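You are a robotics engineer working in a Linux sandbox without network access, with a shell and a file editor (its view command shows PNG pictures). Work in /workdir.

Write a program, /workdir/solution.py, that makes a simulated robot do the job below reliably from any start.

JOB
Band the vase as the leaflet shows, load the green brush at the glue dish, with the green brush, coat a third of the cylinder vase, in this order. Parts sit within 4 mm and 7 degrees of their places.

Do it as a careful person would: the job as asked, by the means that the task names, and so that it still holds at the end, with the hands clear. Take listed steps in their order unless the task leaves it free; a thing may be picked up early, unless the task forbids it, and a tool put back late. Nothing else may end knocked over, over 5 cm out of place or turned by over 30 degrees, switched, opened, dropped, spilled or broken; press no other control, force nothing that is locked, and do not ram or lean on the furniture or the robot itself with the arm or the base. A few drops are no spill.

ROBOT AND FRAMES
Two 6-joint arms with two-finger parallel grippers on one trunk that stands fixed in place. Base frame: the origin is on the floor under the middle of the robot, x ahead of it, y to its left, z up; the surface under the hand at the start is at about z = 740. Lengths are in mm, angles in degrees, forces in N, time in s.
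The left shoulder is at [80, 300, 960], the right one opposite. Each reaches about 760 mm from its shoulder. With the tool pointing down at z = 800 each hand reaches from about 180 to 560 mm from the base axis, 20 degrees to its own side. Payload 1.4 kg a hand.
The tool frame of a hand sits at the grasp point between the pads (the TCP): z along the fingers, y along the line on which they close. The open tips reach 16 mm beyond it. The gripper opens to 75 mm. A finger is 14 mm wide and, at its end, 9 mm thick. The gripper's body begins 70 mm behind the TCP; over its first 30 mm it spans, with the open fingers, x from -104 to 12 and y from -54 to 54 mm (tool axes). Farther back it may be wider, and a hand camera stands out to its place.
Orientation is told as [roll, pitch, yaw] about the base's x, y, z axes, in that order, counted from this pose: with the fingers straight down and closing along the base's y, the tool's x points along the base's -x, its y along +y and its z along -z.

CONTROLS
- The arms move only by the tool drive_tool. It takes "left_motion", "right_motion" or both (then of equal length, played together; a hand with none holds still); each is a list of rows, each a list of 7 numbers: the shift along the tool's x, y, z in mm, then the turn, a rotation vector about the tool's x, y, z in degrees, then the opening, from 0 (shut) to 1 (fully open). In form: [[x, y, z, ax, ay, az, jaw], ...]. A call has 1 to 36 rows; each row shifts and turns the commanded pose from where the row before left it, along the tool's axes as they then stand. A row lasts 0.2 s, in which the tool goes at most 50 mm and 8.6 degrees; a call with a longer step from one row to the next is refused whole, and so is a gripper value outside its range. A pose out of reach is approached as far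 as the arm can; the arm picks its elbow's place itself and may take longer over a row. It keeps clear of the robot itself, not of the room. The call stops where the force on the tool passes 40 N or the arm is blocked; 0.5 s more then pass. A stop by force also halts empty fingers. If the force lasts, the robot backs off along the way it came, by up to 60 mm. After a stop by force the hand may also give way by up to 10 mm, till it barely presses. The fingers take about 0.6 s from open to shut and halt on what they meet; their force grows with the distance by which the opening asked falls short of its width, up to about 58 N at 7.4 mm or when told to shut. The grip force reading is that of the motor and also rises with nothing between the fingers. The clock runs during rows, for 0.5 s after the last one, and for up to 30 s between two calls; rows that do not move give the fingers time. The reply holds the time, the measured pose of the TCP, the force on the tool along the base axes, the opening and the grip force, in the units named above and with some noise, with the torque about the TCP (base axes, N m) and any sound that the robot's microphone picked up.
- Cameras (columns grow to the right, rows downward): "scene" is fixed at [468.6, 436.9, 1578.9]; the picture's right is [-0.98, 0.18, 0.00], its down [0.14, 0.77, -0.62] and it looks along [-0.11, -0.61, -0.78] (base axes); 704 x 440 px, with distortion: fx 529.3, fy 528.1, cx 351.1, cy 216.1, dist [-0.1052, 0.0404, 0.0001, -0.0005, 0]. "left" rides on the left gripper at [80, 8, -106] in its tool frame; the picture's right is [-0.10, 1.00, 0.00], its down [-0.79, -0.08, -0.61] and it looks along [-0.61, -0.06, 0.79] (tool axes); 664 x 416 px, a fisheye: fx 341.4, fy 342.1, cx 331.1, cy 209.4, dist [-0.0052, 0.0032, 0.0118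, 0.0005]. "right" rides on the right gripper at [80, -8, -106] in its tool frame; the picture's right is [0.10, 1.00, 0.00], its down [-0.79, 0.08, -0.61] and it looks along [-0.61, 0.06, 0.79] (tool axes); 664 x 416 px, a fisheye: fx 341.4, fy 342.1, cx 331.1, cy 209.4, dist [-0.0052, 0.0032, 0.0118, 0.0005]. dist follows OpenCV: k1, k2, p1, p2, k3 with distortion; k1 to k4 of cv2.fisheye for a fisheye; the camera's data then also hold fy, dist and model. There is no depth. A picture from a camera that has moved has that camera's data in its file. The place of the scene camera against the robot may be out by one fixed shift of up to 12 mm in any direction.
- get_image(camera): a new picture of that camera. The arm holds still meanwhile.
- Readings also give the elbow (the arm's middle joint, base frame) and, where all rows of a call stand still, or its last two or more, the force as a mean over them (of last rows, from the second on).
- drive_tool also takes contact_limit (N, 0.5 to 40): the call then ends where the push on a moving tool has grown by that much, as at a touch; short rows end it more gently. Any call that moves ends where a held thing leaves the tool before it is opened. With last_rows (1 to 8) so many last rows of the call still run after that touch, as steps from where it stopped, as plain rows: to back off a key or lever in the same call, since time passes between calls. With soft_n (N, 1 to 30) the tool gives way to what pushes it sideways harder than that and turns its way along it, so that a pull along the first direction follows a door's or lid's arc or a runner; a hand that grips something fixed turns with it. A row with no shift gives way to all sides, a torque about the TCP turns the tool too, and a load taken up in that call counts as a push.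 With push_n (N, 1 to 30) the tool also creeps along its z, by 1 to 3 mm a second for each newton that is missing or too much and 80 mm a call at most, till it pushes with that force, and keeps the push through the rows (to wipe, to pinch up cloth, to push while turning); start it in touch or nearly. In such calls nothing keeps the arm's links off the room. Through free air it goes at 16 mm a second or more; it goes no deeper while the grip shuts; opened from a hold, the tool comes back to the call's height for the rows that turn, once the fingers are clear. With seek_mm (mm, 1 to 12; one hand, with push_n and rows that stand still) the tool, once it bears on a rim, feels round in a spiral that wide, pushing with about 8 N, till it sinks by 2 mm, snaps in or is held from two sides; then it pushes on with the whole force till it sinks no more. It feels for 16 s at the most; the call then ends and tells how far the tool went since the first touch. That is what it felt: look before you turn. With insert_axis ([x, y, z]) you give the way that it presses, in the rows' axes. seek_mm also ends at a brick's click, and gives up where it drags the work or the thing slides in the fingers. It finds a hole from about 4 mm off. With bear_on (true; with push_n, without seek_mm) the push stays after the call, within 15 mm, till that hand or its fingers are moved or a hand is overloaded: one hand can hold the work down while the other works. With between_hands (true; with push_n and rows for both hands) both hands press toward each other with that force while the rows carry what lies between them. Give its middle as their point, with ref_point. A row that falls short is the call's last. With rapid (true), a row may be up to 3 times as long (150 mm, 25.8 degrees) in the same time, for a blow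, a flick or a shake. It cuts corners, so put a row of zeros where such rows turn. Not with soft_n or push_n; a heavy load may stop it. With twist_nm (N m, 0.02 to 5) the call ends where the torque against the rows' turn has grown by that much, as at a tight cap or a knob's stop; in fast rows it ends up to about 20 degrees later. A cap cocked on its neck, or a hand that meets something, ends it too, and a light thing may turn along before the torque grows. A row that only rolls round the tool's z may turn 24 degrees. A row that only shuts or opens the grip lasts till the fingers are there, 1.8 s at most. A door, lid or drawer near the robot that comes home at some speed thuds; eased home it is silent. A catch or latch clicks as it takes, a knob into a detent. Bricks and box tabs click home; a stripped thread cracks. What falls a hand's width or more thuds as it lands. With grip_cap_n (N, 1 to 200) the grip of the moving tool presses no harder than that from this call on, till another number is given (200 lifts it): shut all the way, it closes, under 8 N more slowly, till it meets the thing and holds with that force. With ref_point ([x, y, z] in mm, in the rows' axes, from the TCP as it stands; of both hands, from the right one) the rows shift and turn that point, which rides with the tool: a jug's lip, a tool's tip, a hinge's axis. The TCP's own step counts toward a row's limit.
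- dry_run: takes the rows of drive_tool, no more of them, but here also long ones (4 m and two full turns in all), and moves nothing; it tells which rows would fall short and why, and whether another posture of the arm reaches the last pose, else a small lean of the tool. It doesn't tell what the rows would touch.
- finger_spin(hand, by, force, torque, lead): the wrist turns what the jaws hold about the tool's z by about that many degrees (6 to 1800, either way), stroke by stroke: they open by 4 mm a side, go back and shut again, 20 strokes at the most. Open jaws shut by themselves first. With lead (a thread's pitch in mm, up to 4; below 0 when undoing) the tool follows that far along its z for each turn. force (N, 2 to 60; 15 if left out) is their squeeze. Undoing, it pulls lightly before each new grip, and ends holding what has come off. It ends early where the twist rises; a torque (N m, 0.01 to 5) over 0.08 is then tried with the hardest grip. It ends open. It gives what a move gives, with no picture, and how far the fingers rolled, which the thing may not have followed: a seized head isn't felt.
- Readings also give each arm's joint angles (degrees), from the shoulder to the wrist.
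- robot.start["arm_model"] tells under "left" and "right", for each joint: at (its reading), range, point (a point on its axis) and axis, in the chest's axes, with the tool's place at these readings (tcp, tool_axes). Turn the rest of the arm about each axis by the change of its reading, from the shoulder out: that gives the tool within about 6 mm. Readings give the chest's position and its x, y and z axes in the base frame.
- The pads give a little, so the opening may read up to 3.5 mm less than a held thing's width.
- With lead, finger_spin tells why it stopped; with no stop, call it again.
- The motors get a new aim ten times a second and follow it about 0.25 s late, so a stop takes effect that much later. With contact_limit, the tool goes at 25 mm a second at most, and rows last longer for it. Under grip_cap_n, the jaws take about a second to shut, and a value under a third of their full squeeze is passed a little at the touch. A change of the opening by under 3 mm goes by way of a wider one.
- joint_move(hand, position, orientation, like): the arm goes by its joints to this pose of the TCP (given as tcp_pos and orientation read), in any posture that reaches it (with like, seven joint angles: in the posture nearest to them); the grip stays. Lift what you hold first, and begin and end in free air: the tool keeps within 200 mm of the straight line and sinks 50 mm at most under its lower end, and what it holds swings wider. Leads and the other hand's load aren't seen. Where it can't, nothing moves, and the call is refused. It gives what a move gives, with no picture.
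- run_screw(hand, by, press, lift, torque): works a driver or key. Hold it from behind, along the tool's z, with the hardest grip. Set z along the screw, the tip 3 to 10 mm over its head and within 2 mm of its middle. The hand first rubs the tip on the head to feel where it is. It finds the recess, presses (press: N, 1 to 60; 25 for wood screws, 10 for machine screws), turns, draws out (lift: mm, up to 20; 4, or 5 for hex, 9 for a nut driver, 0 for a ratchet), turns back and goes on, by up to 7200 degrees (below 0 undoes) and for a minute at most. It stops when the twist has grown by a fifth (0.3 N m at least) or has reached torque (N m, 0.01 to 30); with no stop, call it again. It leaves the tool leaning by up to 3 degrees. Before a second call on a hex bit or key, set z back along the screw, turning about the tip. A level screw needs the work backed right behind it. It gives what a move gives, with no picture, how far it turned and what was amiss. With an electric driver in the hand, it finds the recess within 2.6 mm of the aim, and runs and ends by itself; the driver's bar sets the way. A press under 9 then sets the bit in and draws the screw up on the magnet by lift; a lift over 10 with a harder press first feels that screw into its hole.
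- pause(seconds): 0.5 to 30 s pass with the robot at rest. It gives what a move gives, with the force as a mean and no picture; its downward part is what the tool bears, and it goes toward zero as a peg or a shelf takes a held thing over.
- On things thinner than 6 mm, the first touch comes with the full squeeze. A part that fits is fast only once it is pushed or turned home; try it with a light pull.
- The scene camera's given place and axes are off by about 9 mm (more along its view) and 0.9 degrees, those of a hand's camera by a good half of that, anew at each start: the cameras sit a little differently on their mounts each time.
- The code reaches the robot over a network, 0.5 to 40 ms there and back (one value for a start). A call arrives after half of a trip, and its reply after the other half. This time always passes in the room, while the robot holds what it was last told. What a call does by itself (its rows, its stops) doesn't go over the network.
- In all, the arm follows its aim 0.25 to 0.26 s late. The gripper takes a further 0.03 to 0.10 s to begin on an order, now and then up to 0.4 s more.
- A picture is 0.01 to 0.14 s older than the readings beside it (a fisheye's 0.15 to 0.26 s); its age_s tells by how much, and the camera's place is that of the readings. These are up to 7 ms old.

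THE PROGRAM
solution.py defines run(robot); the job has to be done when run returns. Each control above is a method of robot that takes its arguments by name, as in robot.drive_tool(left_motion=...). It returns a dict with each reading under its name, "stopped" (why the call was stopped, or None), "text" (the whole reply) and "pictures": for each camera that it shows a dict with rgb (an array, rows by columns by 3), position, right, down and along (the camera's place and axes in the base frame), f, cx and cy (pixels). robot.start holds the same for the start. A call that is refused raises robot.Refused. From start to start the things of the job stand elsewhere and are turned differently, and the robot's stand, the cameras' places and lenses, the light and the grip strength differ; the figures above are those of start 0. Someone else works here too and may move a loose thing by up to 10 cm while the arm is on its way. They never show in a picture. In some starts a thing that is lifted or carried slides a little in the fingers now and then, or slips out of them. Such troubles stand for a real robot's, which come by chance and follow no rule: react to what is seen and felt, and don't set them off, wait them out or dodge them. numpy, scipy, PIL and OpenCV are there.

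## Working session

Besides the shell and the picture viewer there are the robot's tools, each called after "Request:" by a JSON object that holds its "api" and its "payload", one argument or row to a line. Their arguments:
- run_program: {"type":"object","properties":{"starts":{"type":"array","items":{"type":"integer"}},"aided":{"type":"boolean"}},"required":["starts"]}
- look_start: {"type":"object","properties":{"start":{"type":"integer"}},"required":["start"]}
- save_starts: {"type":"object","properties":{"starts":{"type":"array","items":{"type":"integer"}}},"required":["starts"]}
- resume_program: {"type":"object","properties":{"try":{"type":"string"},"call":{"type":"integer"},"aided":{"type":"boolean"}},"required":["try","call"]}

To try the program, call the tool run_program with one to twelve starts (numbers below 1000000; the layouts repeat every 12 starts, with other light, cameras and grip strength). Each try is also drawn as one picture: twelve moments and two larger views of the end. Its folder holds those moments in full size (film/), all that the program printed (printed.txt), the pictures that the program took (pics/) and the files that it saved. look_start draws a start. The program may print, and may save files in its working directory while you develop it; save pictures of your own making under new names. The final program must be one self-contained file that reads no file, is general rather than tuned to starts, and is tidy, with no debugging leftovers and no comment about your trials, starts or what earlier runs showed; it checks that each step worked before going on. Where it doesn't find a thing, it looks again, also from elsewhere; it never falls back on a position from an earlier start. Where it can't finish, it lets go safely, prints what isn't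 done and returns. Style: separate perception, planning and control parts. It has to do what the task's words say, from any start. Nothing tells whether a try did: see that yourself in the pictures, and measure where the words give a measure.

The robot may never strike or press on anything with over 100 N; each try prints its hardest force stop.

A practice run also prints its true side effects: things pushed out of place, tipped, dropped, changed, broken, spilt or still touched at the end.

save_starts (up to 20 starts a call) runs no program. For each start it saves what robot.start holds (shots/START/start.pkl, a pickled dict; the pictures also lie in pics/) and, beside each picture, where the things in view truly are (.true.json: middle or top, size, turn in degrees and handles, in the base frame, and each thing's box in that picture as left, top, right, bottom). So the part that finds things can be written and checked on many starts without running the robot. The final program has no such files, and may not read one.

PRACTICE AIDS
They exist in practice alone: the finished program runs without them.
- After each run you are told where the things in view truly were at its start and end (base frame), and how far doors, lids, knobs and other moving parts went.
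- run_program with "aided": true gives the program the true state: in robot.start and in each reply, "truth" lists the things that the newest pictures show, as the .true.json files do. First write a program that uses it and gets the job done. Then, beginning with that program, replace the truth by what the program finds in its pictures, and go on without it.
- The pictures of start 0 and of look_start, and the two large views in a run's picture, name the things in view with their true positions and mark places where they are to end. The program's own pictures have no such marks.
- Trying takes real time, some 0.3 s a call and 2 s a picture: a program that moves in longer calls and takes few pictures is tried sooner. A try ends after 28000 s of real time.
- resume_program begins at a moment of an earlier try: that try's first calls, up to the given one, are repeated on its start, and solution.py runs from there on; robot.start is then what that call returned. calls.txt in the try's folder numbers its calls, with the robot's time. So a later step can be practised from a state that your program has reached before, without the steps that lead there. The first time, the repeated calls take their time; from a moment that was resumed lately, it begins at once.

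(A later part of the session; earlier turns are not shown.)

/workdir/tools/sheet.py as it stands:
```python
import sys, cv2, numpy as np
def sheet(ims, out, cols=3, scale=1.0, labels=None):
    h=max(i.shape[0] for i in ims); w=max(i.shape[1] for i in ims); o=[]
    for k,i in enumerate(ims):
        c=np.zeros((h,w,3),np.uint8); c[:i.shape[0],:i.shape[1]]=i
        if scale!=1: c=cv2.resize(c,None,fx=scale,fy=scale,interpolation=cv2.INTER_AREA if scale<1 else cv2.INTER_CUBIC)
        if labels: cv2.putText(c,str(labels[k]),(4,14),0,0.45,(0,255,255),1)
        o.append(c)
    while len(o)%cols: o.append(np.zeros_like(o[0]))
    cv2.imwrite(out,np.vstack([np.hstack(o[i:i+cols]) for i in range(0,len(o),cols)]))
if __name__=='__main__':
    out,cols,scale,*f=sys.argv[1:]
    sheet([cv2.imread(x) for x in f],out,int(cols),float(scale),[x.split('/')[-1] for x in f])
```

```bash
cd /workdir; cat src/70_assembly.py src/90_run.py
```

```text
# ======================================================================================
# The job: finding the things and putting the vase together
# ======================================================================================

LAST_GAP, FIRST_DEPTH = 10.0, 12.0


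class Builder(Worker):
    """Finds things, takes them and seats them."""

    def begin(self):
        """Learn how the cameras sit, clear the view and find the board roughly."""
        pictures = self.robot.start["pictures"]
        for hand, arm in self.arms.items():
            self.calibration.find_mount(View(pictures[hand]), arm.posture)
        views = [self.view_of(picture, camera) for camera, picture in pictures.items()]
        for hand in HANDS:
            with contextlib.suppress(Setback):
                self.slide(hand, parking_pose(hand), 200)
        self.calibration.expect_board(views + [self.look("scene")])

    def locate(self):
        """Look around, round by round, until no thing is missing."""
        views = []
        for looks in lookouts(self.calibration.board, self.scene.last_seen(self.missing())):
            for hand, point, distance, elevation in looks:
                self.park(OTHER[hand])
                views.append(self.look_at(hand, point, distance, elevation))
            self.park(hand)
            views = [view for view in views if view is not None] + [self.look("scene")]
            if not self.calibration.board_settled or sum(map(self.calibration.revise, views)) < 2:
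                self.calibration.settle_board(views)
                for view in views:
                    self.calibration.revise(view)
            self.scene.find(views, self.missing())
            if not self.missing():
                return
        raise Setback("the " + " and the ".join(kind.name for kind in self.missing()) + " cannot be found")

    def confirm(self, views, kind, spread=None):
        if not self.scene.confirm(views, kind, spread):
            raise Setback(f"the {kind.name} is not where it was")

    def holder_of(self, kind):
        return next((hand for hand, arm in self.arms.items() if arm.held is kind), None)

    def close_on(self, kind, grasp, spread=None):
        """Come up to a thing, looking on the way, and grip it."""
        hand, arm = grasp.hand, self.arms[grasp.hand]

        def aim():
            return self.scene.places[kind] @ inverse(grasp.in_hand)

        arm.grasp = grasp
        arm.grip(grasp.opening)
        self.go(hand, backed_off(aim(), grasp.stand_off))
        self.confirm([self.look(hand)], kind, spread)
        self.slide(hand, backed_off(aim(), 0.55 * grasp.stand_off), 60)
        self.confirm([self.look(hand)], kind, spread)
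        self.reach(hand, aim())
        arm.grip(0)
        place = self.scene.lift(kind)
        if abs(arm.opening - grasp.width) > 3.5:
            raise Setback(f"the fingers have not closed on the {kind.name}")
        arm.held, arm.in_hand = kind, squared(kind, inverse(self.tool(hand)) @ place, grasp)

    def take(self, kind, grasp):
        self.close_on(kind, grasp)
        self.slide(grasp.hand, shifted(self.tool(grasp.hand), LIFT * Z), free=False)
        self.check_grip(grasp.hand)

    def check_grip(self, hand, view=None):
        """See how the held thing sits in the fingers."""
        arm = self.arms[hand]
        in_hand = self.scene.in_hand([view or self.look(hand, learn=False)], arm.held, self.tool(hand), arm.in_hand, arm.grasp.spread)
        if in_hand is None:
            raise Setback(f"the {arm.held.name} does not sit in the fingers as it should")
        arm.in_hand = in_hand

    def release(self, hand):
        """Open the fingers, and believe the thing to stay where it is."""
        arm = self.arms[hand]
        self.scene.places[arm.held] = self.tool(hand) @ arm.in_hand
        arm.held = None
        arm.grip(arm.grasp.opening)

    def fetch(self, kind):
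        """Take a part so that it can be seated, after moving it first if it lies too awkwardly."""
        for moved in (False, True):
            self.park_both()
            grasp = plan_grasp(self.scene, kind, self.scene.places[kind], clasps(kind), self.empty_space)
            if grasp is not None:
                return self.take(kind, grasp)
            if not moved:
                self.move(kind)
        raise Setback(f"no hand can take the {kind.name}")

    def move(self, kind):
        """Stand a round thing on a better place."""
        self.park_both()
        plan = plan_move(self.scene, kind, self.empty_space)
        if plan is None:
            raise Setback(f"no hand can move the {kind.name} to a better place")
        grasp, site = plan
        self.take(kind, grasp)
        self.set_down(grasp.hand, [site])

    def set_down(self, hand, sites):
        """Stand a held round thing on the first of some level places that will do."""
        arm = self.arms[hand]
        kind, space = arm.held, self.empty_space(hand, opening=arm.grasp.opening)
        for site in sites:
            effort, spin = best_arrival(space, arm.in_hand, site, 0)
            if effort < math.inf:
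                break
        else:
            raise Setback(f"the {kind.name} cannot be set down")
        self.go(hand, shifted(spun(site, spin), HOVER * Z) @ inverse(arm.in_hand))
        self.check_grip(hand)
        self.slide(hand, shifted(spun(site, spin), -3 * Z) @ inverse(arm.in_hand), 25, free=False)
        self.release(hand)
        self.scene.places[kind] = self.scene.levelled(self.scene.places[kind])
        self.withdraw(hand, 80)
        self.confirm([self.look(hand)], kind)

    def watch(self, hand, point, tools):
        """Have a hand look at a point from the side, out of the way of some poses of the other hand."""
        space, other = self.space(hand), self.space(OTHER[hand])
        busy = [other.balls_at(joints) for joints in map(other.joints_for, tools) if joints is not None]
        view = self.look_at(hand, point, 230, 20, replace(space, other_arm=np.vstack([space.other_arm, *busy])))
        if view is None:
            raise Setback(f"the {hand} hand finds no place to watch from")
        return view

    def line_up(self, hand, approach, aside):
        """Bring a held part square over its seat, or as far aside of it as asked. Gives its foot and the gap that is left."""
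        doubt = 4.0
        for _ in range(8):
            measured = approach.measure({camera: self.look(camera, learn=False) for camera in HANDS}, self.tool(hand), doubt)
            if measured is None:
                raise Setback(f"the {approach.kind.name} and its seat are not both to be seen")
            (offset, lean), doubt = measured, 2.0
            self.arms[hand].in_hand = approach.seen[hand][0]
            part = self.tool(hand) @ self.arms[hand].in_hand
            foot, gap = part[:3, 3], -offset[2]
            downward = self.descent(hand, foot)[1]
            miss = offset + aside - gap * downward
            if length(lean) > 2.0 or length(miss) > 4.0 or not 4 < gap < 18:
                self.slide(hand, nudged(part, np.r_[offset + aside - LAST_GAP * downward, lean]) @ inverse(part) @ self.tool(hand), 25)
            elif length(miss) > approach.seat.slack:
                self.nudge(hand, foot, miss, 0.6 * approach.seat.slack)
            else:
                break
        return foot, gap

    def insert(self, hand, approach):
        """Lower a part into the mouth of its seat, trying a little to each side if it stands on the rim. Gives its depth."""
        outward = direction(bearing_from(hand, self.tool(hand)[:3, 3]))
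        for aside in (0 * Z, 0 * Z, outward, -outward, np.cross(Z, outward), np.cross(outward, Z)):
            foot, gap = self.line_up(hand, approach, aside * approach.seat.slack)
            travel = self.lower(hand, foot, gap + FIRST_DEPTH)
            if travel > gap + 5.5:
                return travel - gap
            self.lower(hand, foot - travel * Z, -LAST_GAP)
        raise Setback(f"the {approach.kind.name} does not go into its seat")

    def seat(self, kind):
        """Put a part on its base, under the eyes of both hands."""
        if self.holder_of(kind) is None:
            self.fetch(kind)
        hand, seat = self.holder_of(kind), SEATS[kind]
        arm, watcher = self.arms[hand], OTHER[hand]
        mouth, depth = seat_of(self.scene, kind, arm.in_hand)
        effort, spin = best_arrival(self.empty_space(hand, [VASE]), arm.in_hand, mouth, depth)
        if effort == math.inf:
            self.set_down(hand, free_sites(self.scene, kind, mouth)[:30:3])
            raise Setback(f"the {kind.name} cannot be brought to its seat in this grip")

        def tool_at(height):
            return spun(self.scene.places[seat.base], spin) @ pose(position=(seat.mouth + height) * Z) @ inverse(arm.in_hand)

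        self.go(hand, tool_at(HOVER))
        self.check_grip(hand)
        self.confirm([self.watch(watcher, mouth[:3, 3], [tool_at(-depth), backed_off(tool_at(-depth), 80)])], seat.base)
        entered = self.insert(hand, Approach(self.scene, kind, arm.in_hand))
        home = depth + (2 if depth >= seat.mouth - seat.rest else 0)
        self.slide(hand, shifted(self.tool(hand), (entered - home) * mouth[:3, 2]), 30, free=False)
        self.release(hand)
        self.withdraw(hand, 85)
        views = [self.look(hand), self.look_at(watcher, carry(self.scene.places[seat.base], (seat.rest + 15) * Z), 240, 25)]
        if not self.scene.check_seat([view for view in views if view], kind):
            raise Setback(f"the {kind.name} does not sit in its place")


# ======================================================================================
# The job: its steps in their order
# ======================================================================================

MOST_SETBACKS = 14


class Job(Painter):
    def __init__(self, robot):
        super().__init__(robot)
        self.inspected = False

    def steps(self):
        """Each step's name, whether it is done, and what does it."""
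        scene, coat, tower = self.scene, self.coat, self.scene.tower()
        standing = VASE in tower or PEDESTAL in tower and is_good_site(scene, scene.places[PEDESTAL])
        yield "find the things", not self.missing(), self.locate
        yield "stand the pedestal within reach", standing, lambda: self.build(self.move, PEDESTAL)
        for kind in SEATS:
            yield f"seat the {kind.name}", kind in tower, lambda kind=kind: self.build(self.seat, kind)
        yield "take the brush", coat.finished or self.holder_of(BRUSH) == PAINTER, self.take_brush
        yield "see how much glue has gone on", coat.strokes_left > 0 or not coat.unreckoned, self.reckon
        yield "load the brush", coat.finished or coat.strokes_left > 0, self.load
        yield "coat a third of the vase", coat.finished, self.brush_stripe
        yield "put the brush back", self.holder_of(BRUSH) is None, self.put_brush_back
        yield "check the banded vase", self.inspected, self.inspect

    def build(self, action, kind):
        """Do a step of the assembly, which needs free hands."""
        self.inspected = False
        self.put_away(keep=kind if kind is not PEDESTAL else None)
        action(kind)

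    def put_away(self, keep=None):
        for hand, arm in self.arms.items():
            if arm.held is BRUSH:
                self.put_brush_back()
            elif arm.held not in (None, keep):
                self.set_down(hand, free_sites(self.scene, arm.held, self.tool(hand))[:30:3])

    def inspect(self):
        """See that the vase and its bands still sit as they should."""
        self.park_both()
        views = [self.look_at(HELPER, VASE.middle(self.scene.places[VASE]), 280, 25) or self.look("scene")]
        self.confirm(views, PEDESTAL)
        for kind in (WIDE_BAND, LIPPED_BAND):
            if not self.scene.check_seat(views, kind):
                raise Setback(f"the {kind.name} does not sit in its place")
        self.inspected = True

    def recover(self):
        """After a setback: note what has left the fingers, and get the hands clear."""
        for hand, arm in self.arms.items():
            with contextlib.suppress(Setback):
                arm.wait()
            if arm.held is not None and abs(arm.opening - arm.grasp.width) > 4.5:
                self.scene.lose(arm.held, self.tool(hand) @ arm.in_hand)
                arm.held = None
            self.scene.places.pop(arm.held, None)
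        for hand, arm in self.arms.items():
            with contextlib.suppress(Setback):
                if arm.held is None and arm.jaw == 0:
                    arm.grip(arm.grasp.opening)
                self.back_out(hand)

    def work(self):
        setbacks = 0
        while setbacks < MOST_SETBACKS:
            name, action = next(((name, action) for name, done, action in self.steps() if not done), (None, None))
            if action is None:
                break
            try:
                action()
            except Setback as setback:
                setbacks += 1
                print(f"Setback in '{name}': {setback}.")
                self.recover()
        self.finish()

    def finish(self):
        """Let go of what is still held, get the hands clear and say how the job stands."""
        undone = [name for name, done, _ in self.steps() if not done]
        with contextlib.suppress(Setback):
            self.put_away()
        with contextlib.suppress(Setback):
            self.park_both()
        if not undone and self.coat.share < 1 / 3:
            undone.append("coat a third of the vase")
        print("Not done: " + "; ".join(undone) + "." if undone else "The vase is banded and coated, and the brush is back.")
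        print(f"By the glue that has left the bristles, about {self.coat.share:.0%} of the vase is coated.")


def run(robot):
    job = Job(robot)
    job.begin()
    job.work()
```

```bash
cd /workdir; cat src/80_coating.py; cat exp/debug.py
```

```text
# ======================================================================================
# The job: working with the brush
# ======================================================================================

PASSING_SPREAD = {HELPER: (0.5, 3.0, 4.0, 1.2, 4.0, 1.2), PAINTER: (4.0, 4.0, 4.0, 1.5, 3.0, 1.5)}
SIDE_VIEW_SPREAD = (3.0, 0.3, 5.0, 0.3, 4.0, 1.0)
CLOSE_UP_SPREAD = np.array([4.0, 4.0, 3.0, 0.5, 0.5, 0.0])
STROKES_PER_DIP, MOST_SWEEPS = 10, 3
SHARE_PER_LOAD, SHARE_WANTED = 0.27, 0.37
TINT_OF_GLUE, FADING_PER_LOAD, FADING_WHEN_SPENT = 0.55, 0.172, 0.25


class Coat:
    """How far the coating has come. Glue does not show on the glass, so its share is reckoned from how the bristles fade."""

    def __init__(self):
        self.share, self.sweeps, self.harder = 0.0, 0, 0.0
        self.to_do, self.unreckoned = [], []
        self.strokes_left = 0
        self.dry = self.full = None

    @property
    def finished(self):
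        return self.share > SHARE_WANTED or (self.sweeps >= MOST_SWEEPS and not self.to_do and not self.unreckoned)

    def refill(self, tint):
        """Note the bristles' tint after a dip. Tells whether they have taken up glue."""
        if tint < (self.dry + TINT_OF_GLUE if self.full is None else self.full - 0.03):
            return False
        self.full, self.strokes_left = tint, STROKES_PER_DIP
        return True

    def reckon(self, tint):
        """Count the glue that has gone since the last dip. Stripes that cannot have got their part are to be brushed again."""
        fading = (self.full - tint) / (self.full - self.dry)
        used = float(np.clip(fading / FADING_PER_LOAD, 0, 1))
        self.share += used * SHARE_PER_LOAD
        if fading > FADING_WHEN_SPENT:
            self.to_do = self.unreckoned[-3:] + self.to_do
        elif self.sweeps == 1 and self.harder < 4 and used < 0.04 * (len(self.unreckoned) - 2):
            self.to_do, self.harder = self.unreckoned + self.to_do, self.harder + 2.5
        self.unreckoned = []


class Painter(Builder):
    """Takes the brush, loads it, coats the vase and puts the brush back."""

    def __init__(self, robot):
        super().__init__(robot)
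        self.coat, self.brush_home, self.measured_grip = Coat(), None, None

    def take_brush(self):
        """Bring the brush into the painter's grasp, by way of the helper's."""
        if self.holder_of(BRUSH) is None:
            self.park_both()
            place = self.scene.places[BRUSH]
            self.brush_home = place if self.brush_home is None else self.brush_home
            grasps = cross_grasps(self.scene, place, self.empty_space)
            grasp = next((grasp for grasp in grasps[:8] if plan_handover(grasp, pen_grasps(), self.empty_space)), None)
            if grasp is None:
                raise Setback("no hand can take the brush")
            self.take(BRUSH, grasp)
        self.measured_grip, self.coat.strokes_left = None, 0
        self.hand_over(HELPER, pen_grasps())

    def hand_over(self, giver, grasps):
        arm = self.arms[giver]
        self.park(OTHER[giver])
        plan = plan_handover(replace(arm.grasp, in_hand=arm.in_hand), grasps, self.empty_space)
        if plan is None:
            raise Setback("the brush cannot be passed from hand to hand")
        frame, grasp = plan
        self.go(giver, frame @ inverse(arm.in_hand))
        self.check_grip(giver)
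        self.scene.places[BRUSH] = self.tool(giver) @ arm.in_hand
        self.close_on(BRUSH, grasp, spread_about(self.tool(giver), PASSING_SPREAD[giver], self.scene.places[BRUSH]))
        arm.held = None
        arm.grip(arm.grasp.opening)
        self.withdraw(giver, arm.grasp.stand_off + 15)
        self.park(giver)
        self.check_grip(grasp.hand)

    def tip(self, tool):
        return tool @ tip_frame(self.arms[PAINTER].in_hand)

    def grip_is_known(self):
        """Whether the brush still sits as it was measured; its own hand's camera cannot tell how far it sticks out."""
        tail = -BRUSH_TIP * X
        return self.measured_grip is not None and length(carry(self.arms[PAINTER].in_hand, tail) - carry(self.measured_grip, tail)) < 5

    def examine(self):
        """Show the brush to the helper's camera, which sees from the side how it sits in the fingers. Gives the bristles' tint."""
        arm = self.arms[PAINTER]
        self.park(HELPER)
        if not self.try_go(PAINTER, showing_postures(self.space(PAINTER), arm.in_hand)):
            raise Setback("the brush cannot be shown to the other hand")
        tint = None
        for elevation in (15, 35):
            view = self.look_at(HELPER, carry(self.tool(PAINTER) @ arm.in_hand, 35 * X), 250, elevation)
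            seen = None if view is None else self.scene.from_aside(view, arm.posture, BRUSH, arm.in_hand, SIDE_VIEW_SPREAD)
            if seen is not None:
                view, arm.in_hand = seen
                tint = bristle_tint(view, self.tool(PAINTER) @ arm.in_hand)
            if tint is not None:
                break
        self.park(HELPER)
        if tint is None:
            raise Setback("the brush is not to be seen in the fingers")
        self.check_grip(PAINTER)
        self.measured_grip = arm.in_hand
        return tint

    def reckon(self):
        self.coat.reckon(self.examine())

    def load(self):
        """Dip the bristles to the floor of the dish, and see that they have taken up glue."""
        if self.coat.dry is None:
            self.coat.dry = self.examine()
        elif not self.grip_is_known():
            self.examine()
        for deeper in (1, 4):
            self.dip(deeper)
            if self.coat.refill(self.examine()):
                return
        raise Setback("the brush has not taken up glue")

    def dip(self, deeper):
        arm = self.arms[PAINTER]
        tip = plan_dip(self.space(PAINTER), arm.in_hand, self.scene.places[DISH])
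        if tip is None:
            raise Setback("the brush cannot reach into the dish")

        def tool_at(height):
            return shifted(self.scene.places[DISH] @ tip, height * Z) @ inverse(tip_frame(arm.in_hand))

        self.go(PAINTER, tool_at(ABOVE_DISH))
        view = self.look(PAINTER)
        self.confirm([view], DISH)
        self.check_grip(PAINTER, view)
        self.slide(PAINTER, [tool_at(DISH_HEIGHT + 8), tool_at(-deeper)], 40, free=False)
        arm.wait(5)
        self.slide(PAINTER, tool_at(ABOVE_DISH), 50, free=False)

    def press_at(self, stroke, height, way_in):
        """Slide the tip to a height on the vase and press it on, till it has pushed the glass away or is held back by it."""
        vase = self.scene.places[VASE]
        for harder in (0, 3):
            aim = stroke.pressing(self.arms[PAINTER].in_hand, vase, height, self.coat.harder + harder)
            self.slide(PAINTER, [*way_in, aim], 40, free=False)
            aimed, reached = (length(local(vase, self.tip(tool)[:3, 3])[:2]) for tool in (aim, self.tool(PAINTER)))
            if reached < VASE.radius - 1.5 or reached > aimed + 6:
                return
            way_in = []

    def brush_stripe(self):
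        """Brush the next stripe from top to bottom. Every other sweep round the vase runs between the stripes of the one before."""
        arm, coat = self.arms[PAINTER], self.coat
        if not coat.to_do:
            coat.to_do = plan_sweep(self.space(PAINTER), arm.in_hand, self.scene.places[VASE], coat.sweeps % 2 * STRIPE / 2)
            coat.sweeps += 1
            if not coat.to_do:
                raise Setback("the brush cannot reach the vase")
        stroke = plan_stroke(self.space(PAINTER), arm.in_hand, self.scene.places[VASE], coat.to_do.pop(0))

        def way_out(height):
            return stroke.way_out(arm.in_hand, self.scene.places[VASE], height)

        if stroke.effort < math.inf:
            self.go(PAINTER, way_out(STROKE_TOP)[-1])
            view = self.look(PAINTER, learn=False)
            self.confirm([view], VASE, CLOSE_UP_SPREAD)
            self.check_grip(PAINTER, view)
            coat.unreckoned.append(stroke.azimuth)
            coat.strokes_left -= 1
            self.press_at(stroke, STROKE_TOP, way_out(STROKE_TOP)[:1])
            self.press_at(stroke, STROKE_BOTTOM, [])
            self.slide(PAINTER, way_out(STROKE_BOTTOM), 70, free=False)
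        if not coat.to_do or not self.grip_is_known():
            coat.strokes_left = 0

    def put_brush_back(self):
        """Lay the brush where it was first found, or else on its rests."""
        self.park_both()
        for place in (self.brush_home, self.calibration.board @ BRUSH_ON_RESTS):
            grasps = cross_grasps(self.scene, place, self.empty_space)
            if grasps:
                break
        else:
            raise Setback("there is no place for the brush")
        if self.holder_of(BRUSH) == PAINTER:
            self.hand_over(PAINTER, grasps[:3])
        arm = self.arms[HELPER]
        self.go(HELPER, shifted(place, LIFT * Z) @ inverse(arm.in_hand))
        self.check_grip(HELPER, self.look(HELPER))
        self.slide(HELPER, shifted(place, -1 * Z) @ inverse(arm.in_hand), 30, free=False)
        self.release(HELPER)
        self.withdraw(HELPER, 70)
        self.confirm([self.look(HELPER)], BRUSH)



# ---------------------------------------------------------------- debugging harness
import pickle, copyreg, os, time, functools, traceback
np.set_printoptions(precision=2, suppress=True, linewidth=220)
RESUME = None; PEEK = False; STOP_AFTER = None
class _P(pickle.Pickler):
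    def persistent_id(s, o):
        if isinstance(o, Kind): return 'K' + o.name
        if isinstance(o, Logged): return 'robot'
        if isinstance(o, type) and o.__module__ == Job.__module__: return 'C' + o.__name__
def dump(o, f):
    with open(f, 'wb') as h: _P(h).dump(o)
class Logged:
    def __init__(s, robot): s.robot = robot; s.start = robot.start; s.Refused = robot.Refused; s.count = 0; s.t = 0; s.truth = {}; s.last = robot.start; s.pics = 0
    def __getattr__(s, name):
        def call(**kw):
            r = getattr(s.robot, name)(**kw); s.count += 1; s.t = r.get('time_s', s.t); s.last = r
            for t in r.get('truth') or []: s.truth[t['name']] = t
            if r.get('stopped'): log('STOP', r['stopped'])
            if 'out of reach' in r.get('text', ''): log('SHORT', ' | '.join(l for l in r['text'].splitlines() if not l.startswith(('left_', 'right_', 'chest'))))
            if name == 'drive_tool' and any(w in r.get('text', '') for w in ('thud', 'sound', 'click')): log('SOUND', [l for l in r['text'].splitlines() if 'thud' in l or 'sound' in l])
            return r
        return call
import json; MOVES = open('moves.jsonl', 'w')
R = None; DEPTH = [0]; SHOTS = []; LOG = open('log.txt', 'w')
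def brief(v):
    if isinstance(v, Kind): return v.name
    if isinstance(v, Stroke): return f'S{v.azimuth}/{v.grazing}/{v.slope}'
    if isinstance(v, Match): return f'M({brief(v.pose)} s{v.support:.2f} n{v.seen})'
    if isinstance(v, View): return f'V{getattr(v, "n", "")}'
    if isinstance(v, np.ndarray) and v.shape == (4, 4): return f'<{v[0,3]:.1f},{v[1,3]:.1f},{v[2,3]:.1f} t{min(tilt_of(v), 180 - tilt_of(v)):.1f} y{heading(v[:3,0]):.0f}>'
    if isinstance(v, np.ndarray): return str(v) if v.size <= 8 else f'arr{v.shape}'
    if isinstance(v, float): return f'{v:.2f}'
    if isinstance(v, (list, tuple)): return '(' + ' '.join(map(brief, v[:8])) + ')'
    if isinstance(v, dict): return '{' + ' '.join(f'{brief(k)}:{brief(x)}' for k, x in v.items()) + '}'
    if isinstance(v, (str, int, bool, type(None), np.bool_)): return str(v)
    if isinstance(v, Grasp): return f'Grasp({v.hand} tilt{180 - tilt_of(v.in_hand):.0f} {v.in_hand[:3,3]} off{v.stand_off:.0f} open{v.opening:.0f})'
    return type(v).__name__
def log(*a): print(f'{R.count:4d} {R.t:6.1f} ' + ' ' * DEPTH[0] + ' '.join(map(brief, a)), file=LOG, flush=True)
def trace(owner, name, enter=False, after=None, args=True):
    f = getattr(owner, name) if not isinstance(owner, dict) else owner[name]
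    @functools.wraps(f)
    def g(*a, **k):
        shown = [x for x in a if not isinstance(x, (Worker, Scene, Approach, Space))] if args else []
        if enter: log('>', name, *shown)
        DEPTH[0] += 1; t = time.process_time()
        try: r = f(*a, **k)
        finally: DEPTH[0] -= 1
        t = time.process_time() - t
        if not enter or r is not None: log(name, *([] if enter else shown), '=', r, *(after(*a) if after else []), *([f'cpu{t:.1f}'] if t > 1 and not enter else []))
        return r
    owner.__setitem__(name, g) if isinstance(owner, dict) else setattr(owner, name, g)
def truth_of(*names):
    return [f"{k.split()[0][:4]}:{t['centre']}t{t['tilt']}" for k, t in R.truth.items() if any(n in k for n in names)]
_look = Worker.look
def look(self, camera, learn=True):
    v = _look(self, camera, learn); v.n = len(SHOTS)
    SHOTS.append(dict(n=R.count, cam=camera, pose=v.pose, postures={h: vars(a.posture) for h, a in self.arms.items()}, tools={h: self.tool(h) for h in HANDS}, truth=R.last.get('truth'), label='',
                      places={k.name: p for k, p in self.scene.places.items()}, held={h: (a.held.name, a.in_hand) for h, a in self.arms.items() if a.held}, board=self.calibration.board))
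    log('look', camera, v, *(truth_of(*[a.held.name.split()[0] if a.held is not VASE else 'cylinder' for a in self.arms.values() if a.held], 'cylinder', 'pedestal') if R.truth and not learn else []))
    return v
Worker.look = look
_learn = Calibration.learn
def learn(self, view):
    ok = _learn(self, view)
    if not ok: log('  (board not matched)')
    return ok
Calibration.learn = learn
def install():
    for n in ('locate', 'take', 'seat', 'set_down', 'recover', 'line_up', 'watch', 'withdraw', 'release', 'begin', 'close_on', 'hand_over', 'load', 'examine', 'dip', 'brush_stripe', 'put_brush_back', 'inspect', 'insert', 'back_out', 'take_brush', 'move') + tuple(globals().get('MORE', ())):
        if hasattr(Job, n): trace(Job, n, enter=True)
    for n in ('go', 'slide'): trace(Worker, n, after=lambda s, h, T, *a: ['err', difference(s.tool(h), np.reshape(T, (-1, 4, 4))[-1]), 'q', s.arms[h].joints.round()])
    trace(Worker, 'nudge'); trace(Worker, 'lower'); trace(Arm, 'grip', after=lambda s, *a: [s.opening])
    trace(Scene, 'find', after=lambda s, *a: [s.places]); trace(Scene, 'check_seat', after=lambda s, v, k, *a: [s.places.get(k)]); trace(Scene, 'in_hand'); trace(Approach, 'measure')
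    trace(Calibration, 'settle_board', after=lambda s, *a: [s.board]); trace(Scene, 'confirm', after=lambda s, v, k, *a: [s.places.get(k)]); trace(Calibration, 'find_mount', after=lambda s, *a: [s.mount_support], args=False)
    g = globals()
    for n in ('search', 'plan_grasp', 'find_board', 'plan_handover', 'plan_dip', 'bristle_tint', 'plan_sweep') + tuple(g.get('MORE_FUNCTIONS', ())):
        if n != 'best_arrival': trace(g, n, args=False)
    _press = Painter.press_at
    def press_at(self, stroke, height, way):
        r = _press(self, stroke, height, way); p = local(self.scene.places[VASE], self.tip(self.tool('left'))[:3, 3])
        log('PRESS', stroke.azimuth, stroke.grazing, stroke.slope, height, 'sunk', VASE.radius - length(p[:2]), 'z', p[2], 'az', heading(self.tip(self.tool('left'))[:3, 3] - self.scene.places[VASE][:3, 3]) % 360)
        if PEEK:
            self.look('left', learn=False); b, v = (next(t for k, t in R.truth.items() if n in k) for n in ('green', 'cylinder'))
            along = self.tip(self.tool('left'))[:3, 0]; tip = np.array(b['centre']) + 106 * (direction(b['yaw']) * length(along[:2]) + along[2] * Z) - v['centre']
            log('TRUE', f"az {heading(tip) % 360:.0f} r {length(tip[:2]):.1f} z {tip[2] + 72.5:.0f} vase yaw {v['yaw']} tilt {v['tilt']} own az {(heading(tip) - v['yaw']) % 360:.0f} graze {wrap(b['yaw'] - heading(tip)):.0f}")
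        return r
    Painter.press_at = press_at
    trace(Coat, 'reckon', after=lambda s, *a: [vars(s)]); trace(Coat, 'refill', after=lambda s, *a: [vars(s)])
    _tint = g['bristle_tint']
    def tint(view, brush):
        log('RAW', view.sample(view.rgb, view.project(carry(brush, box_points(range(86, 102), range(-5, 6), [0])))).mean(0) * view.white, view.white); return _tint(view, brush)
    g['bristle_tint'] = tint
    _follow = Arm.follow
    def follow(self, path, speed=210.0, free=True):
        b, x = self.bias, self.extra_friction; turning = self.timed(path, speed)[1][-1]; _follow(self, path, speed, free)
        print(json.dumps(dict(n=R.count, hand=self.hand, speed=speed, free=free, held=self.held and self.held.name, **{k: np.round(v, 3).tolist() for k, v in dict(start=path[0], goal=path[-1], got=self.joints, side=self.side, turning=turning, bias=b, extra=x, command=self.command).items()})), file=MOVES, flush=True)
    Arm.follow = follow
    _align_thing = align_thing
    def at(views, kind, *a, **k):
        m = _align_thing(views, kind, *a, **k); log('.', views, kind, m); return m
    g['align_thing'] = at
    _steps = Job.steps
    def steps(self):
        save(self); dump(self, f'state_{R.count}.pkl'); log('== state saved')
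        if STOP_AFTER and STOP_AFTER(self): raise RuntimeError('stop')
        yield from _steps(self)
    Job.steps = steps
def save(job): pickle.dump((SHOTS, [], job.calibration.__dict__), open('shots.pkl', 'wb'))
def load_job(path):
    class U(pickle.Unpickler):
        def persistent_load(s, p): return R if p == 'robot' else globals()[p[1:]] if p[0] == 'C' else next(k for k in KINDS if k.name == p[1:])
    return U(open(path, 'rb')).load()
def upgrade(job):
    if not hasattr(job.scene, 'seated'):
        job.scene.seated = {k for k in SEATS}
        for k, seat in SEATS.items(): job.scene.places[k] = job.scene.places[seat.base] @ pose(position=seat.rest * Z)
    if 'sweeps' not in vars(getattr(job, 'coat', job)): job.coat = Coat()
    for k, v in dict(coat=Coat(), brush_home=None, measured_grip=None, inspected=False).items(): vars(job).setdefault(k, v)
_print = print
def run(robot):
    global R, print
    R = Logged(robot); install()
    def print(*a, **k):
        if 'file' not in k: log('PRINT', *a)
        _print(*a, **k)
    job = None
    try:
        if RESUME:
            job = load_job(RESUME); upgrade(job); R.count = int(RESUME.split('_')[-1][:-4])
        else:
            job = Job(R); job.begin()
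        job.work()
    except Exception:
        log(traceback.format_exc()); _print(traceback.format_exc()[-700:])
    finally:
        if job: save(job); log('END', job.scene.places); _print('sim time', R.t, 'calls', R.count, 'pics', len(SHOTS), 'cpu', round(time.process_time()))
```

```bash
cd /workdir; cat tools/lg.sh; cat tools/show.py; cat tools/grips.py; cat tools/mk.sh; ls runs | tail -15; for k in 61 66 68; do echo == $k; grep -n "PRINT" runs/033_start$k/log.txt | cut -c1-200; done
```

```text
#!/bin/bash
# lg.sh RUN from to [width] : log lines of calls from..to without the match lines
awk -v a=$2 -v b=$3 '$1>=a && $1<=b' /workdir/runs/$1*/log.txt | grep -v "state saved" | { if [ -z "$ALL" ]; then grep -v "^ *[0-9]* *[0-9.]* *\. "; else cat; fi; } | cut -c1-${4:-230}
# show.py RUN out.png scale size  n[:what] ...   : views with the believed outlines (red) and the true ones (green), cropped around a thing
exec(open('/workdir/tools/dev.py').read())
KN = dict(pedestal=PEDESTAL, vase=VASE, wide=WIDE_BAND, lipped=LIPPED_BAND, brush=BRUSH, dish=DISH)
def views_of(run, wanted):
    folder = glob.glob(f'/workdir/runs/{run}*')[0]; shots = pickle.load(open(folder + '/shots.pkl', 'rb'))[0]; ns = {shots[k]['n'] for k in wanted}
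    vs, C = load_run(folder, lambda s: s['n'] in ns); by = {v.shot['n']: v for v in vs}
    out = [by[shots[k]['n']] for k in wanted]
    for v in out:
        v.places = {k: v.shot['places'][k.name] for k in KINDS if k.name in v.shot['places']}
        for h, (n, H) in v.shot['held'].items(): v.places[next(k for k in KINDS if k.name == n)] = v.shot['tools'][h] @ H
    return out
if __name__ == '__main__':
    run, out, s, size = sys.argv[1], sys.argv[2], int(sys.argv[3]), int(sys.argv[4]); tiles = []
    specs = [a.split(':') for a in sys.argv[5:]]
    for v, sp in zip(views_of(run, [int(a[0]) for a in specs]), specs):
        im = canvas(v, s)
        if len(sp) < 4 or sp[3] != 'raw':
            for k, P in v.places.items():
                if k is not LEAFLET: draw(im, v, shape_among([k], v.places), P, s, (0, 0, 255), 0.8)
        if len(sp) > 1: im = around(im, v, carry(v.places[KN[sp[1]]], (float(sp[2]) if len(sp) > 2 else 0) * (X if sp[1] == 'brush' else Z)), s, size)
        im = im.copy(); cv2.putText(im, f'V{sp[0]} {v.cam}', (4, 16), 0, 0.55, (0, 255, 255), 1); tiles.append(im)
    cols = max(1, min(len(tiles), 1500 // tiles[0].shape[1])); H, W = max(t.shape[0] for t in tiles), max(t.shape[1] for t in tiles)
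    tiles = [cv2.copyMakeBorder(t, 0, H - t.shape[0], 0, W - t.shape[1], 0) for t in tiles]; tiles += [tiles[0] * 0] * (-len(tiles) % cols)
    cv2.imwrite(out, np.vstack([np.hstack(tiles[k:k + cols]) for k in range(0, len(tiles), cols)]))
# grips.py RUN : believed against true pose of held things at each picture
import sys; exec(open('/workdir/tools/dev.py').read())
shots = pickle.load(open(glob.glob(f'/workdir/runs/{sys.argv[1]}*')[0] + '/shots.pkl', 'rb'))[0]
KEY = {'pedestal': 'pedestal', 'vase': 'cylinder', 'wide band': 'wide', 'lipped band': 'lipped', 'brush': 'green'}
off = np.zeros(3); last = None
for k, s in enumerate(shots):
    T = {t['name']: t for t in s['truth'] or []}
    b = next((t for n, t in T.items() if 'board' in n), None)
    if b: off = np.r_[s['board'][:2, 3] - b['centre'][:2], 0]
    for h, (name, H) in s['held'].items():
        t = next((t for n, t in T.items() if KEY[name] in n and 'leaflet' not in n and 'board' not in n), None)
        if t is None: continue
        kind = next(x for x in KINDS if x.name == name); P = s['tools'][h] @ H
        c = local(s['tools'][h], np.array(t['centre']) + off); line = f"{name[:6]:6} {h[0]} true in tool {c.round(0)} believed {kind.middle(H).round(0)} tilt {t['tilt']:.0f}/{min(tilt_of(P), 180 - tilt_of(P)):.0f}" + (f" yaw {t['yaw']:.0f}/{heading(P[:3,0]):.0f}" if name == 'brush' else '')
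        key = (name, h, c, t['tilt'] - min(tilt_of(P), 180 - tilt_of(P)))
        if last is None or last[:2] != key[:2] or length(last[2] - c) > 3.5 or abs(last[3] - key[3]) > 4 or len(sys.argv) > 2: print(f"V{k} n{s['n']}", line, "open", s["postures"][h]["opening"]); last = key
#!/bin/bash
# mk.sh 'python lines to append'  -> debug solution.py
cd /workdir; printf '%s\n' "$@" > /tmp/extra.py; python tools/build.py exp/debug.py /tmp/extra.py && python -m pyflakes solution.py 2>/dev/null | head; python -c "compile(open('/workdir/solution.py').read(), 's', 'exec')"
030_start57
031_start57
032_start57
033_start60
033_start61
033_start62
033_start63
033_start64
033_start65
033_start66
033_start67
033_start68
033_start69
033_start70
033_start71
== 61
91:  38   90.8 PRINT Setback in 'seat the vase': a move of the right arm fell short.
174:  80  130.3 PRINT Setback in 'seat the vase': a move of the right arm fell short.
1123: 520 1006.8 PRINT Setback in 'check the banded vase': the wide band does not sit in its place.
1140: 523 1013.5 PRINT Setback in 'seat the wide band': no hand can move the wide band to a better place.
1156: 525 1045.5 PRINT Setback in 'seat the wide band': no hand can move the wide band to a better place.
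1161: 527 1077.3 PRINT Not done: seat the wide band; check the banded vase.
1162: 527 1077.3 PRINT By the glue that has left the bristles, about 41% of the vase is coated.
== 66
1143: 483 1073.0 PRINT Setback in 'check the banded vase': the wide band does not sit in its place.
1160: 486 1079.6 PRINT Setback in 'seat the wide band': no hand can move the wide band to a better place.
1176: 488 1111.5 PRINT Setback in 'seat the wide band': no hand can move the wide band to a better place.
1192: 490 1143.3 PRINT Setback in 'seat the wide band': no hand can move the wide band to a better place.
1208: 492 1175.1 PRINT Setback in 'seat the wide band': no hand can move the wide band to a better place.
1213: 494 1207.0 PRINT Not done: seat the wide band; check the banded vase.
1214: 494 1207.0 PRINT By the glue that has left the bristles, about 38% of the vase is coated.
== 68
237: 103  216.9 PRINT Setback in 'seat the lipped band': the lipped band does not sit in the fingers as it should.
1252: 542 1218.4 PRINT Setback in 'check the banded vase': the wide band does not sit in its place.
```

```bash
cd /workdir; for k in 61 66 68; do echo == $k; grep -n -A28 "> inspect" runs/033_start$k/log.txt | head -36 | cut -c1-220; done
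```

```text
== 61
1098: 516  998.4 > inspect
1099- 518 1003.8  go right <275.0,-320.0,985.0 t0.0 y180> = None err [-3.75  2.53 -5.51  0.94  0.64 -0.12] q [ -3.   0. 106.  79.  91.  -8.]
1100- 520 1006.8  look right V158
1101- 520 1006.8  confirm (V158) pedestal None = True <458.7,-73.6,748.9 t0.5 y0>
1102- 520 1006.8   . (V158) wide band M(<460.0,-72.4,812.3 t0.5 y0> s0.52 n112)
1103- 520 1006.8   . (V158) wide band M(<459.2,-73.5,815.4 t3.0 y0> s0.50 n112)
1104- 520 1006.8   . (V158) wide band M(<461.5,-72.1,830.2 t2.1 y0> s0.18 n112)
1105- 520 1006.8   . (V158) wide band M(<460.0,-73.2,832.5 t1.5 y0> s0.17 n112)
1106- 520 1006.8   . (V158) wide band M(<457.7,-70.2,841.7 t0.9 y0> s0.17 n112)
1107- 520 1006.8   . (V158) wide band M(<457.9,-70.0,846.5 t0.8 y0> s0.16 n120)
1108- 520 1006.8   . (V158) wide band M(<457.8,-69.8,855.2 t2.0 y0> s0.15 n120)
1109- 520 1006.8   . (V158) wide band M(<457.7,-70.0,861.1 t1.4 y0> s0.16 n120)
1110- 520 1006.8   . (V158) wide band M(<457.8,-70.1,866.4 t1.0 y0> s0.20 n120)
1111- 520 1006.8   . (V158) wide band M(<458.3,-69.8,875.6 t2.0 y0> s0.15 n119)
1112- 520 1006.8   . (V158) wide band M(<458.7,-69.5,885.4 t2.4 y0> s0.11 n109)
1113- 520 1006.8   . (V158) wide band M(<460.4,-74.0,889.6 t0.4 y0> s0.07 n96)
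1114- 520 1006.8   . (V158) wide band M(<461.0,-74.3,899.8 t2.6 y0> s0.11 n78)
1115- 520 1006.8   . (V158) wide band M(<462.5,-76.4,904.4 t0.8 y0> s0.27 n42)
1116- 520 1006.8   . (V158) wide band M(<462.5,-76.3,911.5 t2.8 y0> s0.30 n32)
1117- 520 1006.8   . (V158) wide band M(<460.1,-73.2,917.4 t0.7 y0> s0.17 n31)
1118- 520 1006.8   . (V158) wide band M(<460.2,-72.6,927.7 t1.7 y0> s0.44 n28)
1119- 520 1006.8   . (V158) wide band M(<461.9,-74.7,930.1 t4.0 y-0> s0.59 n32)
1120- 520 1006.8   . (V158) wide band M(<460.9,-73.9,938.9 t0.4 y0> s0.20 n35)
1121- 520 1006.8   . (V158) wide band M(<461.2,-73.9,947.5 t1.1 y0> s0.27 n38)
1122- 520 1006.8  check_seat (V158) wide band = False <461.9,-74.7,930.1 t4.0 y-0> cpu1.3
1123- 520 1006.8 PRINT Setback in 'check the banded vase': the wide band does not sit in its place.
1124- 520 1006.8 > recover
1125- 522 1010.3  > back_out left
1126- 522 1010.3  > back_out right
== 66
1118: 480 1065.8 > inspect
1119- 481 1070.0  go right <275.0,-320.0,985.0 t0.0 y180> = None err [ 0.99 -0.6   0.82 -0.52 -0.36 -0.12] q [ -5.  -1. 106.  77.  87.  -3.]
1120- 483 1073.0  look right V133
1121- 483 1073.0  confirm (V133) pedestal None = True <501.2,-151.4,749.2 t1.0 y-0>
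1122- 483 1073.0   . (V133) wide band M(<500.9,-147.8,805.6 t0.8 y-0> s0.56 n112)
1123- 483 1073.0   . (V133) wide band M(<502.4,-148.6,823.6 t1.9 y-0> s0.14 n112)
1124- 483 1073.0   . (V133) wide band M(<503.6,-150.8,826.0 t3.1 y-0> s0.16 n112)
1125- 483 1073.0   . (V133) wide band M(<502.1,-151.8,834.3 t0.4 y-0> s0.14 n112)
1126- 483 1073.0   . (V133) wide band M(<502.1,-151.8,840.1 t1.2 y-0> s0.13 n112)
1127- 483 1073.0   . (V133) wide band M(<503.2,-151.1,850.1 t0.7 y-0> s0.12 n120)
1128- 483 1073.0   . (V133) wide band M(<502.5,-151.7,853.4 t1.8 y-0> s0.14 n120)
1129- 483 1073.0   . (V133) wide band M(<502.4,-151.9,860.0 t0.8 y-0> s0.14 n120)
1130- 483 1073.0   . (V133) wide band M(<503.5,-151.2,869.1 t1.1 y-0> s0.14 n120)
1131- 483 1073.0   . (V133) wide band M(<502.8,-151.1,874.8 t2.2 y-0> s0.14 n120)
1132- 483 1073.0   . (V133) wide band M(<503.2,-151.2,883.0 t0.5 y-0> s0.12 n120)
1133- 483 1073.0   . (V133) wide band M(<503.2,-151.2,892.8 t0.4 y-0> s0.16 n110)
1134- 483 1073.0   . (V133) wide band M(<503.1,-151.3,895.3 t1.3 y-0> s0.20 n101)
1135- 483 1073.0   . (V133) wide band M(<503.9,-150.9,907.7 t2.5 y-0> s0.30 n51)
1136- 483 1073.0   . (V133) wide band M(<504.3,-150.9,912.0 t1.8 y-0> s0.35 n41)
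1137- 483 1073.0   . (V133) wide band M(<503.9,-149.9,922.5 t1.3 y-0> s0.35 n38)
1138- 483 1073.0   . (V133) wide band M(<503.6,-149.6,926.2 t2.1 y-0> s0.46 n21)
1139- 483 1073.0   . (V133) wide band M(<503.3,-150.1,926.4 t2.0 y-0> s0.54 n40)
1140- 483 1073.0   . (V133) wide band M(<503.9,-149.5,942.4 t1.5 y-0> s0.24 n40)
1141- 483 1073.0   . (V133) wide band M(<503.4,-149.5,943.7 t1.5 y-0> s0.27 n36)
1142- 483 1073.0  check_seat (V133) wide band = False <500.9,-147.8,805.6 t0.8 y-0> cpu1.3
1143- 483 1073.0 PRINT Setback in 'check the banded vase': the wide band does not sit in its place.
1144- 483 1073.0 > recover
1145- 485 1076.4  > back_out left
1146- 485 1076.4  > back_out right
== 68
1227: 539 1211.4 > inspect
1228- 540 1215.4  go right <275.0,-320.0,985.0 t0.0 y180> = None err [ 0.78  1.22  0.4   0.33 -0.14  0.11] q [ -4.  -1. 106.  80.  90.  -1.]
1229- 542 1218.4  look right V148
1230- 542 1218.4  confirm (V148) pedestal None = True <479.9,-126.4,749.7 t0.8 y-30>
1231- 542 1218.4   . (V148) wide band M(<483.4,-126.8,811.7 t1.0 y-30> s0.40 n112)
1232- 542 1218.4   . (V148) wide band M(<482.5,-127.2,812.8 t0.5 y-30> s0.40 n112)
1233- 542 1218.4   . (V148) wide band M(<483.3,-127.7,829.2 t3.2 y-30> s0.19 n120)
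1234- 542 1218.4   . (V148) wide band M(<482.0,-127.9,830.8 t1.7 y-30> s0.18 n112)
1235- 542 1218.4   . (V148) wide band M(<480.1,-122.9,841.4 t0.1 y-30> s0.11 n112)
1236- 542 1218.4   . (V148) wide band M(<479.7,-123.1,847.2 t0.8 y-30> s0.08 n120)
1237- 542 1218.4   . (V148) wide band M(<480.5,-122.5,858.3 t1.8 y-30> s0.13 n120)
1238- 542 1218.4   . (V148) wide band M(<479.9,-123.2,859.8 t2.3 y-30> s0.13 n120)
1239- 542 1218.4   . (V148) wide band M(<480.5,-123.0,870.3 t2.1 y-30> s0.11 n120)
1240- 542 1218.4   . (V148) wide band M(<479.8,-122.8,875.0 t0.5 y-30> s0.09 n120)
1241- 542 1218.4   . (V148) wide band M(<482.1,-128.6,883.8 t0.5 y-30> s0.09 n111)
1242- 542 1218.4   . (V148) wide band M(<482.3,-128.8,890.8 t0.6 y-30> s0.07 n99)
1243- 542 1218.4   . (V148) wide band M(<482.3,-126.0,899.1 t0.5 y-30> s0.09 n60)
1244- 542 1218.4   . (V148) wide band M(<482.4,-125.4,906.7 t1.4 y-30> s0.04 n41)
1245- 542 1218.4   . (V148) wide band M(<482.0,-125.8,911.1 t0.9 y-30> s0.14 n32)
1246- 542 1218.4   . (V148) wide band M(<482.7,-126.8,917.8 t0.7 y-30> s0.13 n29)
1247- 542 1218.4   . (V148) wide band M(<483.3,-126.8,928.6 t2.1 y-30> s0.52 n13)
1248- 542 1218.4   . (V148) wide band M(<482.1,-125.6,929.3 t3.8 y-30> s0.41 n29)
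1249- 542 1218.4   . (V148) wide band M(<482.5,-125.6,940.6 t1.6 y-30> s0.13 n32)
1250- 542 1218.4   . (V148) wide band M(<482.4,-125.4,946.3 t2.0 y-30> s0.17 n36)
1251- 542 1218.4  check_seat (V148) wide band = False None cpu1.3
1252- 542 1218.4 PRINT Setback in 'check the banded vase': the wide band does not sit in its place.
1253- 542 1218.4 > recover
1254- 544 1222.0  > back_out left
1255- 544 1222.0  > back_out right
```

```bash
cd /workdir; cat tools/dev.py; python tools/show.py 033_start61 /tmp/a.png 3 600 158:vase:60 & python tools/show.py 033_start66 /tmp/b.png 3 600 133:vase:60; wait; python tools/show.py 033_start68 /tmp/c.png 3 600 148:vase:60; python -c "
import cv2,numpy as np
cv2.imwrite('/tmp/abc.png',np.hstack([cv2.imread(f'/tmp/{k}.png')[:,100:-100] for k in 'abc']))"
```

```text
import glob, pickle, json, sys, time, os
for f in sorted(glob.glob('/workdir/src/*.py')): exec(compile(open(f).read(), f, 'exec'))
sys.path.insert(0, '/workdir/tools')
from sheet import sheet
np.set_printoptions(precision=2, suppress=True, linewidth=200)
def load_start(i): return pickle.load(open(f'/workdir/shots/{i}/start.pkl', 'rb'))
def start_truth(i):
    th = {}
    for c in ['scene', 'left', 'right']:
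        for k in range(i % 12, 32, 12):
            for t in json.load(open(f'/workdir/shots/{k}/pics/000_{c}.true.json'))['things']: th[t['name']] = t
    return th
def canvas(view, s=2, gamma=0.8, mask=False):
    im = (255 * np.clip(view.rgb / 1.15, 0, 1) ** gamma).astype(np.uint8)[..., ::-1].copy()
    if mask: im[view.free * view.open_to < 9000] = (im[view.free * view.open_to < 9000] * [1, 0.6, 1]).astype(np.uint8)
    return cv2.resize(im, None, fx=s, fy=s, interpolation=cv2.INTER_CUBIC)
def dots(im, px, s=2, col=(0, 0, 255), r=1):
    for u in px:
        if abs(u).max() < 3000: cv2.circle(im, tuple(np.round(((u + 0.5) * s - 0.5) * 8).astype(int)), int(r * 8), col, -1, cv2.LINE_AA, 3)
def draw(im, view, shape, frame, s=2, col=(0, 0, 255), r=1):
    P = carry(frame, shape(local(frame, view.eye)).points); dots(im, view.project(P)[view.sees(P)], s, col, r)
def around(im, view, point, s=2, size=90):
    u = np.round(view.project(point) * s).astype(int); p = cv2.copyMakeBorder(im, size * s, size * s, size * s, size * s, 0)
    u = np.clip(u, 0, [im.shape[1], im.shape[0]]); return p[u[1]:u[1] + 2 * size * s, u[0]:u[0] + 2 * size * s]
def fit_mount(view, hand, opening):
    view.pose = nominal_mount(hand); T = transport(view.eye, np.zeros(3))
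    m = align([view], finger_shape(hand, opening), pose(), T @ np.diag(np.square([4.5, 3.5, 5, .3, .05, .3])) @ T.T, 800)
    view.pose = view.given
    return inverse(m.pose) @ nominal_mount(hand), m.support
def mask_hand(view, hand, mount, opening):
    tool = view.pose @ inverse(mount)
    for hull in gripper_hulls(hand, opening): view.hide(carry(tool, hull))
def fit_params(make, p, groups, sig, rounds=4, width=(2, 1.2, 0.8, 0.7, 0.7, 0.7, 0.7, 0.7)):
    """make(p)->shape; groups: list of [views, pose, spread]; joint fit of shape parameters."""
    p = np.array(p, float); p0 = p.copy(); n = len(p); sig = np.broadcast_to(sig, n)
    for it in range(rounds):
        H = np.diag(1 / sig ** 2.); bb = (p0 - p) / sig ** 2; sup = []; poses = []
        for views, guess, spread in groups:
            cov = np.diag(np.square(spread)) if np.ndim(spread) == 1 else spread
            m = align(views, make(p), guess, cov, 100); sup.append(m.support); poses.append(m.pose); A = []; y = []
            for v in views:
                eye = local(m.pose, v.eye); out = make(p)(eye); pts, px, nr = out.in_view(v, m.pose); vis = v.sees(pts)
                if vis.sum() < 3: continue
                J, pl, su = edges_near(v, out, m.pose, np.zeros((6, 6))); vote = su * np.exp(-.5 * (pl / width[it]) ** 2); j = vote.argmax(1); w = np.sqrt(vote.max(1)); r = pl[np.arange(len(j)), j]
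                try: Jp = np.stack([((v.project(carry(m.pose, make(p + 1e-4 * e)(eye).points)) - px) * nr).sum(1)[vis] / 1e-4 for e in np.eye(n)], 1)
                except ValueError: continue
                A.append(np.c_[Jp, J] * w[:, None]); y.append(r * w)
            if not A: continue
            A = np.vstack(A); y = np.concatenate(y); N = A.T @ A / .6 ** 2; b = A.T @ y / .6 ** 2; P = np.linalg.inv(cov + 1e-6 * np.eye(6)); N[n:, n:] += P; b[n:] -= P @ difference(m.pose, guess)
            K = N[:n, n:] @ np.linalg.inv(N[n:, n:]); H += N[:n, :n] - K @ N[n:, :n]; bb += b[:n] - K @ b[n:]
        p = p + np.linalg.solve(H, bb); print(it, 'support', np.percentile(sup, [0, 10, 50, 90]), p)
    return p, poses

NAMES = dict(pedestal='pedestal', vase='cylinder vase', wide='wide', lipped='lipped', brush='green brush', dish='dish', leaflet='leaflet', board='project board')
def pick_truth(truths, n):
    return next((t for k, t in truths.items() if NAMES[n] in k), None)
def load_pic(path):
    p = json.load(open(path[:-4] + '.json')); p['rgb'] = cv2.imread(path)[..., ::-1]; return p
def load_run(folder, only=None):
    """views of a rig run, with poses, masks and the truth restated in the run's own gauge"""
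    shots, log, cal = pickle.load(open(folder + '/shots.pkl', 'rb')); C = Calibration(); vars(C).update(cal)
    files = sorted(f for f in glob.glob(folder + '/pics/*.png') if not os.path.basename(f).startswith('000_'))[-len(shots):]
    truths = {}; out = []
    for s in shots[::-1]:
        for t in s['truth'] or []: truths[t['name']] = t
    for s, f in zip(shots, files):
        for t in s['truth'] or []: truths[t['name']] = t
        if only and not only(s): continue
        v = View(load_pic(f)); v.pose = s['pose']; v.shot = s; v.label = s['label']; v.cam = s['cam']; v.file = f; v.truths = dict(truths); v.cal = C; v.posture = None if s['cam'] == 'scene' else Posture(**s['postures'][s['cam']])
        for h in HANDS:
            P = Posture(**s['postures'][h])
            if h == s['cam']:
                for hull in gripper_hulls(h, P.opening): v.hide(carry(s['tools'][h], hull))
            else: v.hide_behind_balls(body_balls(C.frames(h, P.joints), hand_balls(h, P.opening)))
        v.hide_behind_boxes(TRUNK[:3])
        out.append(v)
    return out, C
def true_pose(v, n):
    """upright pose of a thing's centre in the gauge of the run"""
    B = pick_truth(v.truths, 'board'); t = pick_truth(v.truths, n)
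    G = v.cal.board @ inverse(flat_pose(*B['centre'][:2], BOARD_Z, B['yaw']))
    return G @ flat_pose(*t['centre'], t['yaw']), t['tilt']
```

View /tmp/abc.png

```text
read_image /tmp/abc.png failed: ret.returncode=1, ret.stderr=b'convert: the picture is 10200x3600 pixels; each side may be at most 4096\n'
```

```bash
cd /workdir; python tools/show.py 033_start61 /tmp/a.png 3 110 158:vase:60 & python tools/show.py 033_start66 /tmp/b.png 3 110 133:vase:60; wait; python tools/show.py 033_start68 /tmp/c.png 3 110 148:vase:60; python -c "
import cv2,numpy as np
cv2.imwrite('/tmp/abc.png',np.hstack([cv2.imread(f'/tmp/{k}.png')[:,100:-100] for k in 'abc']))"
```

```text
(no output)
```

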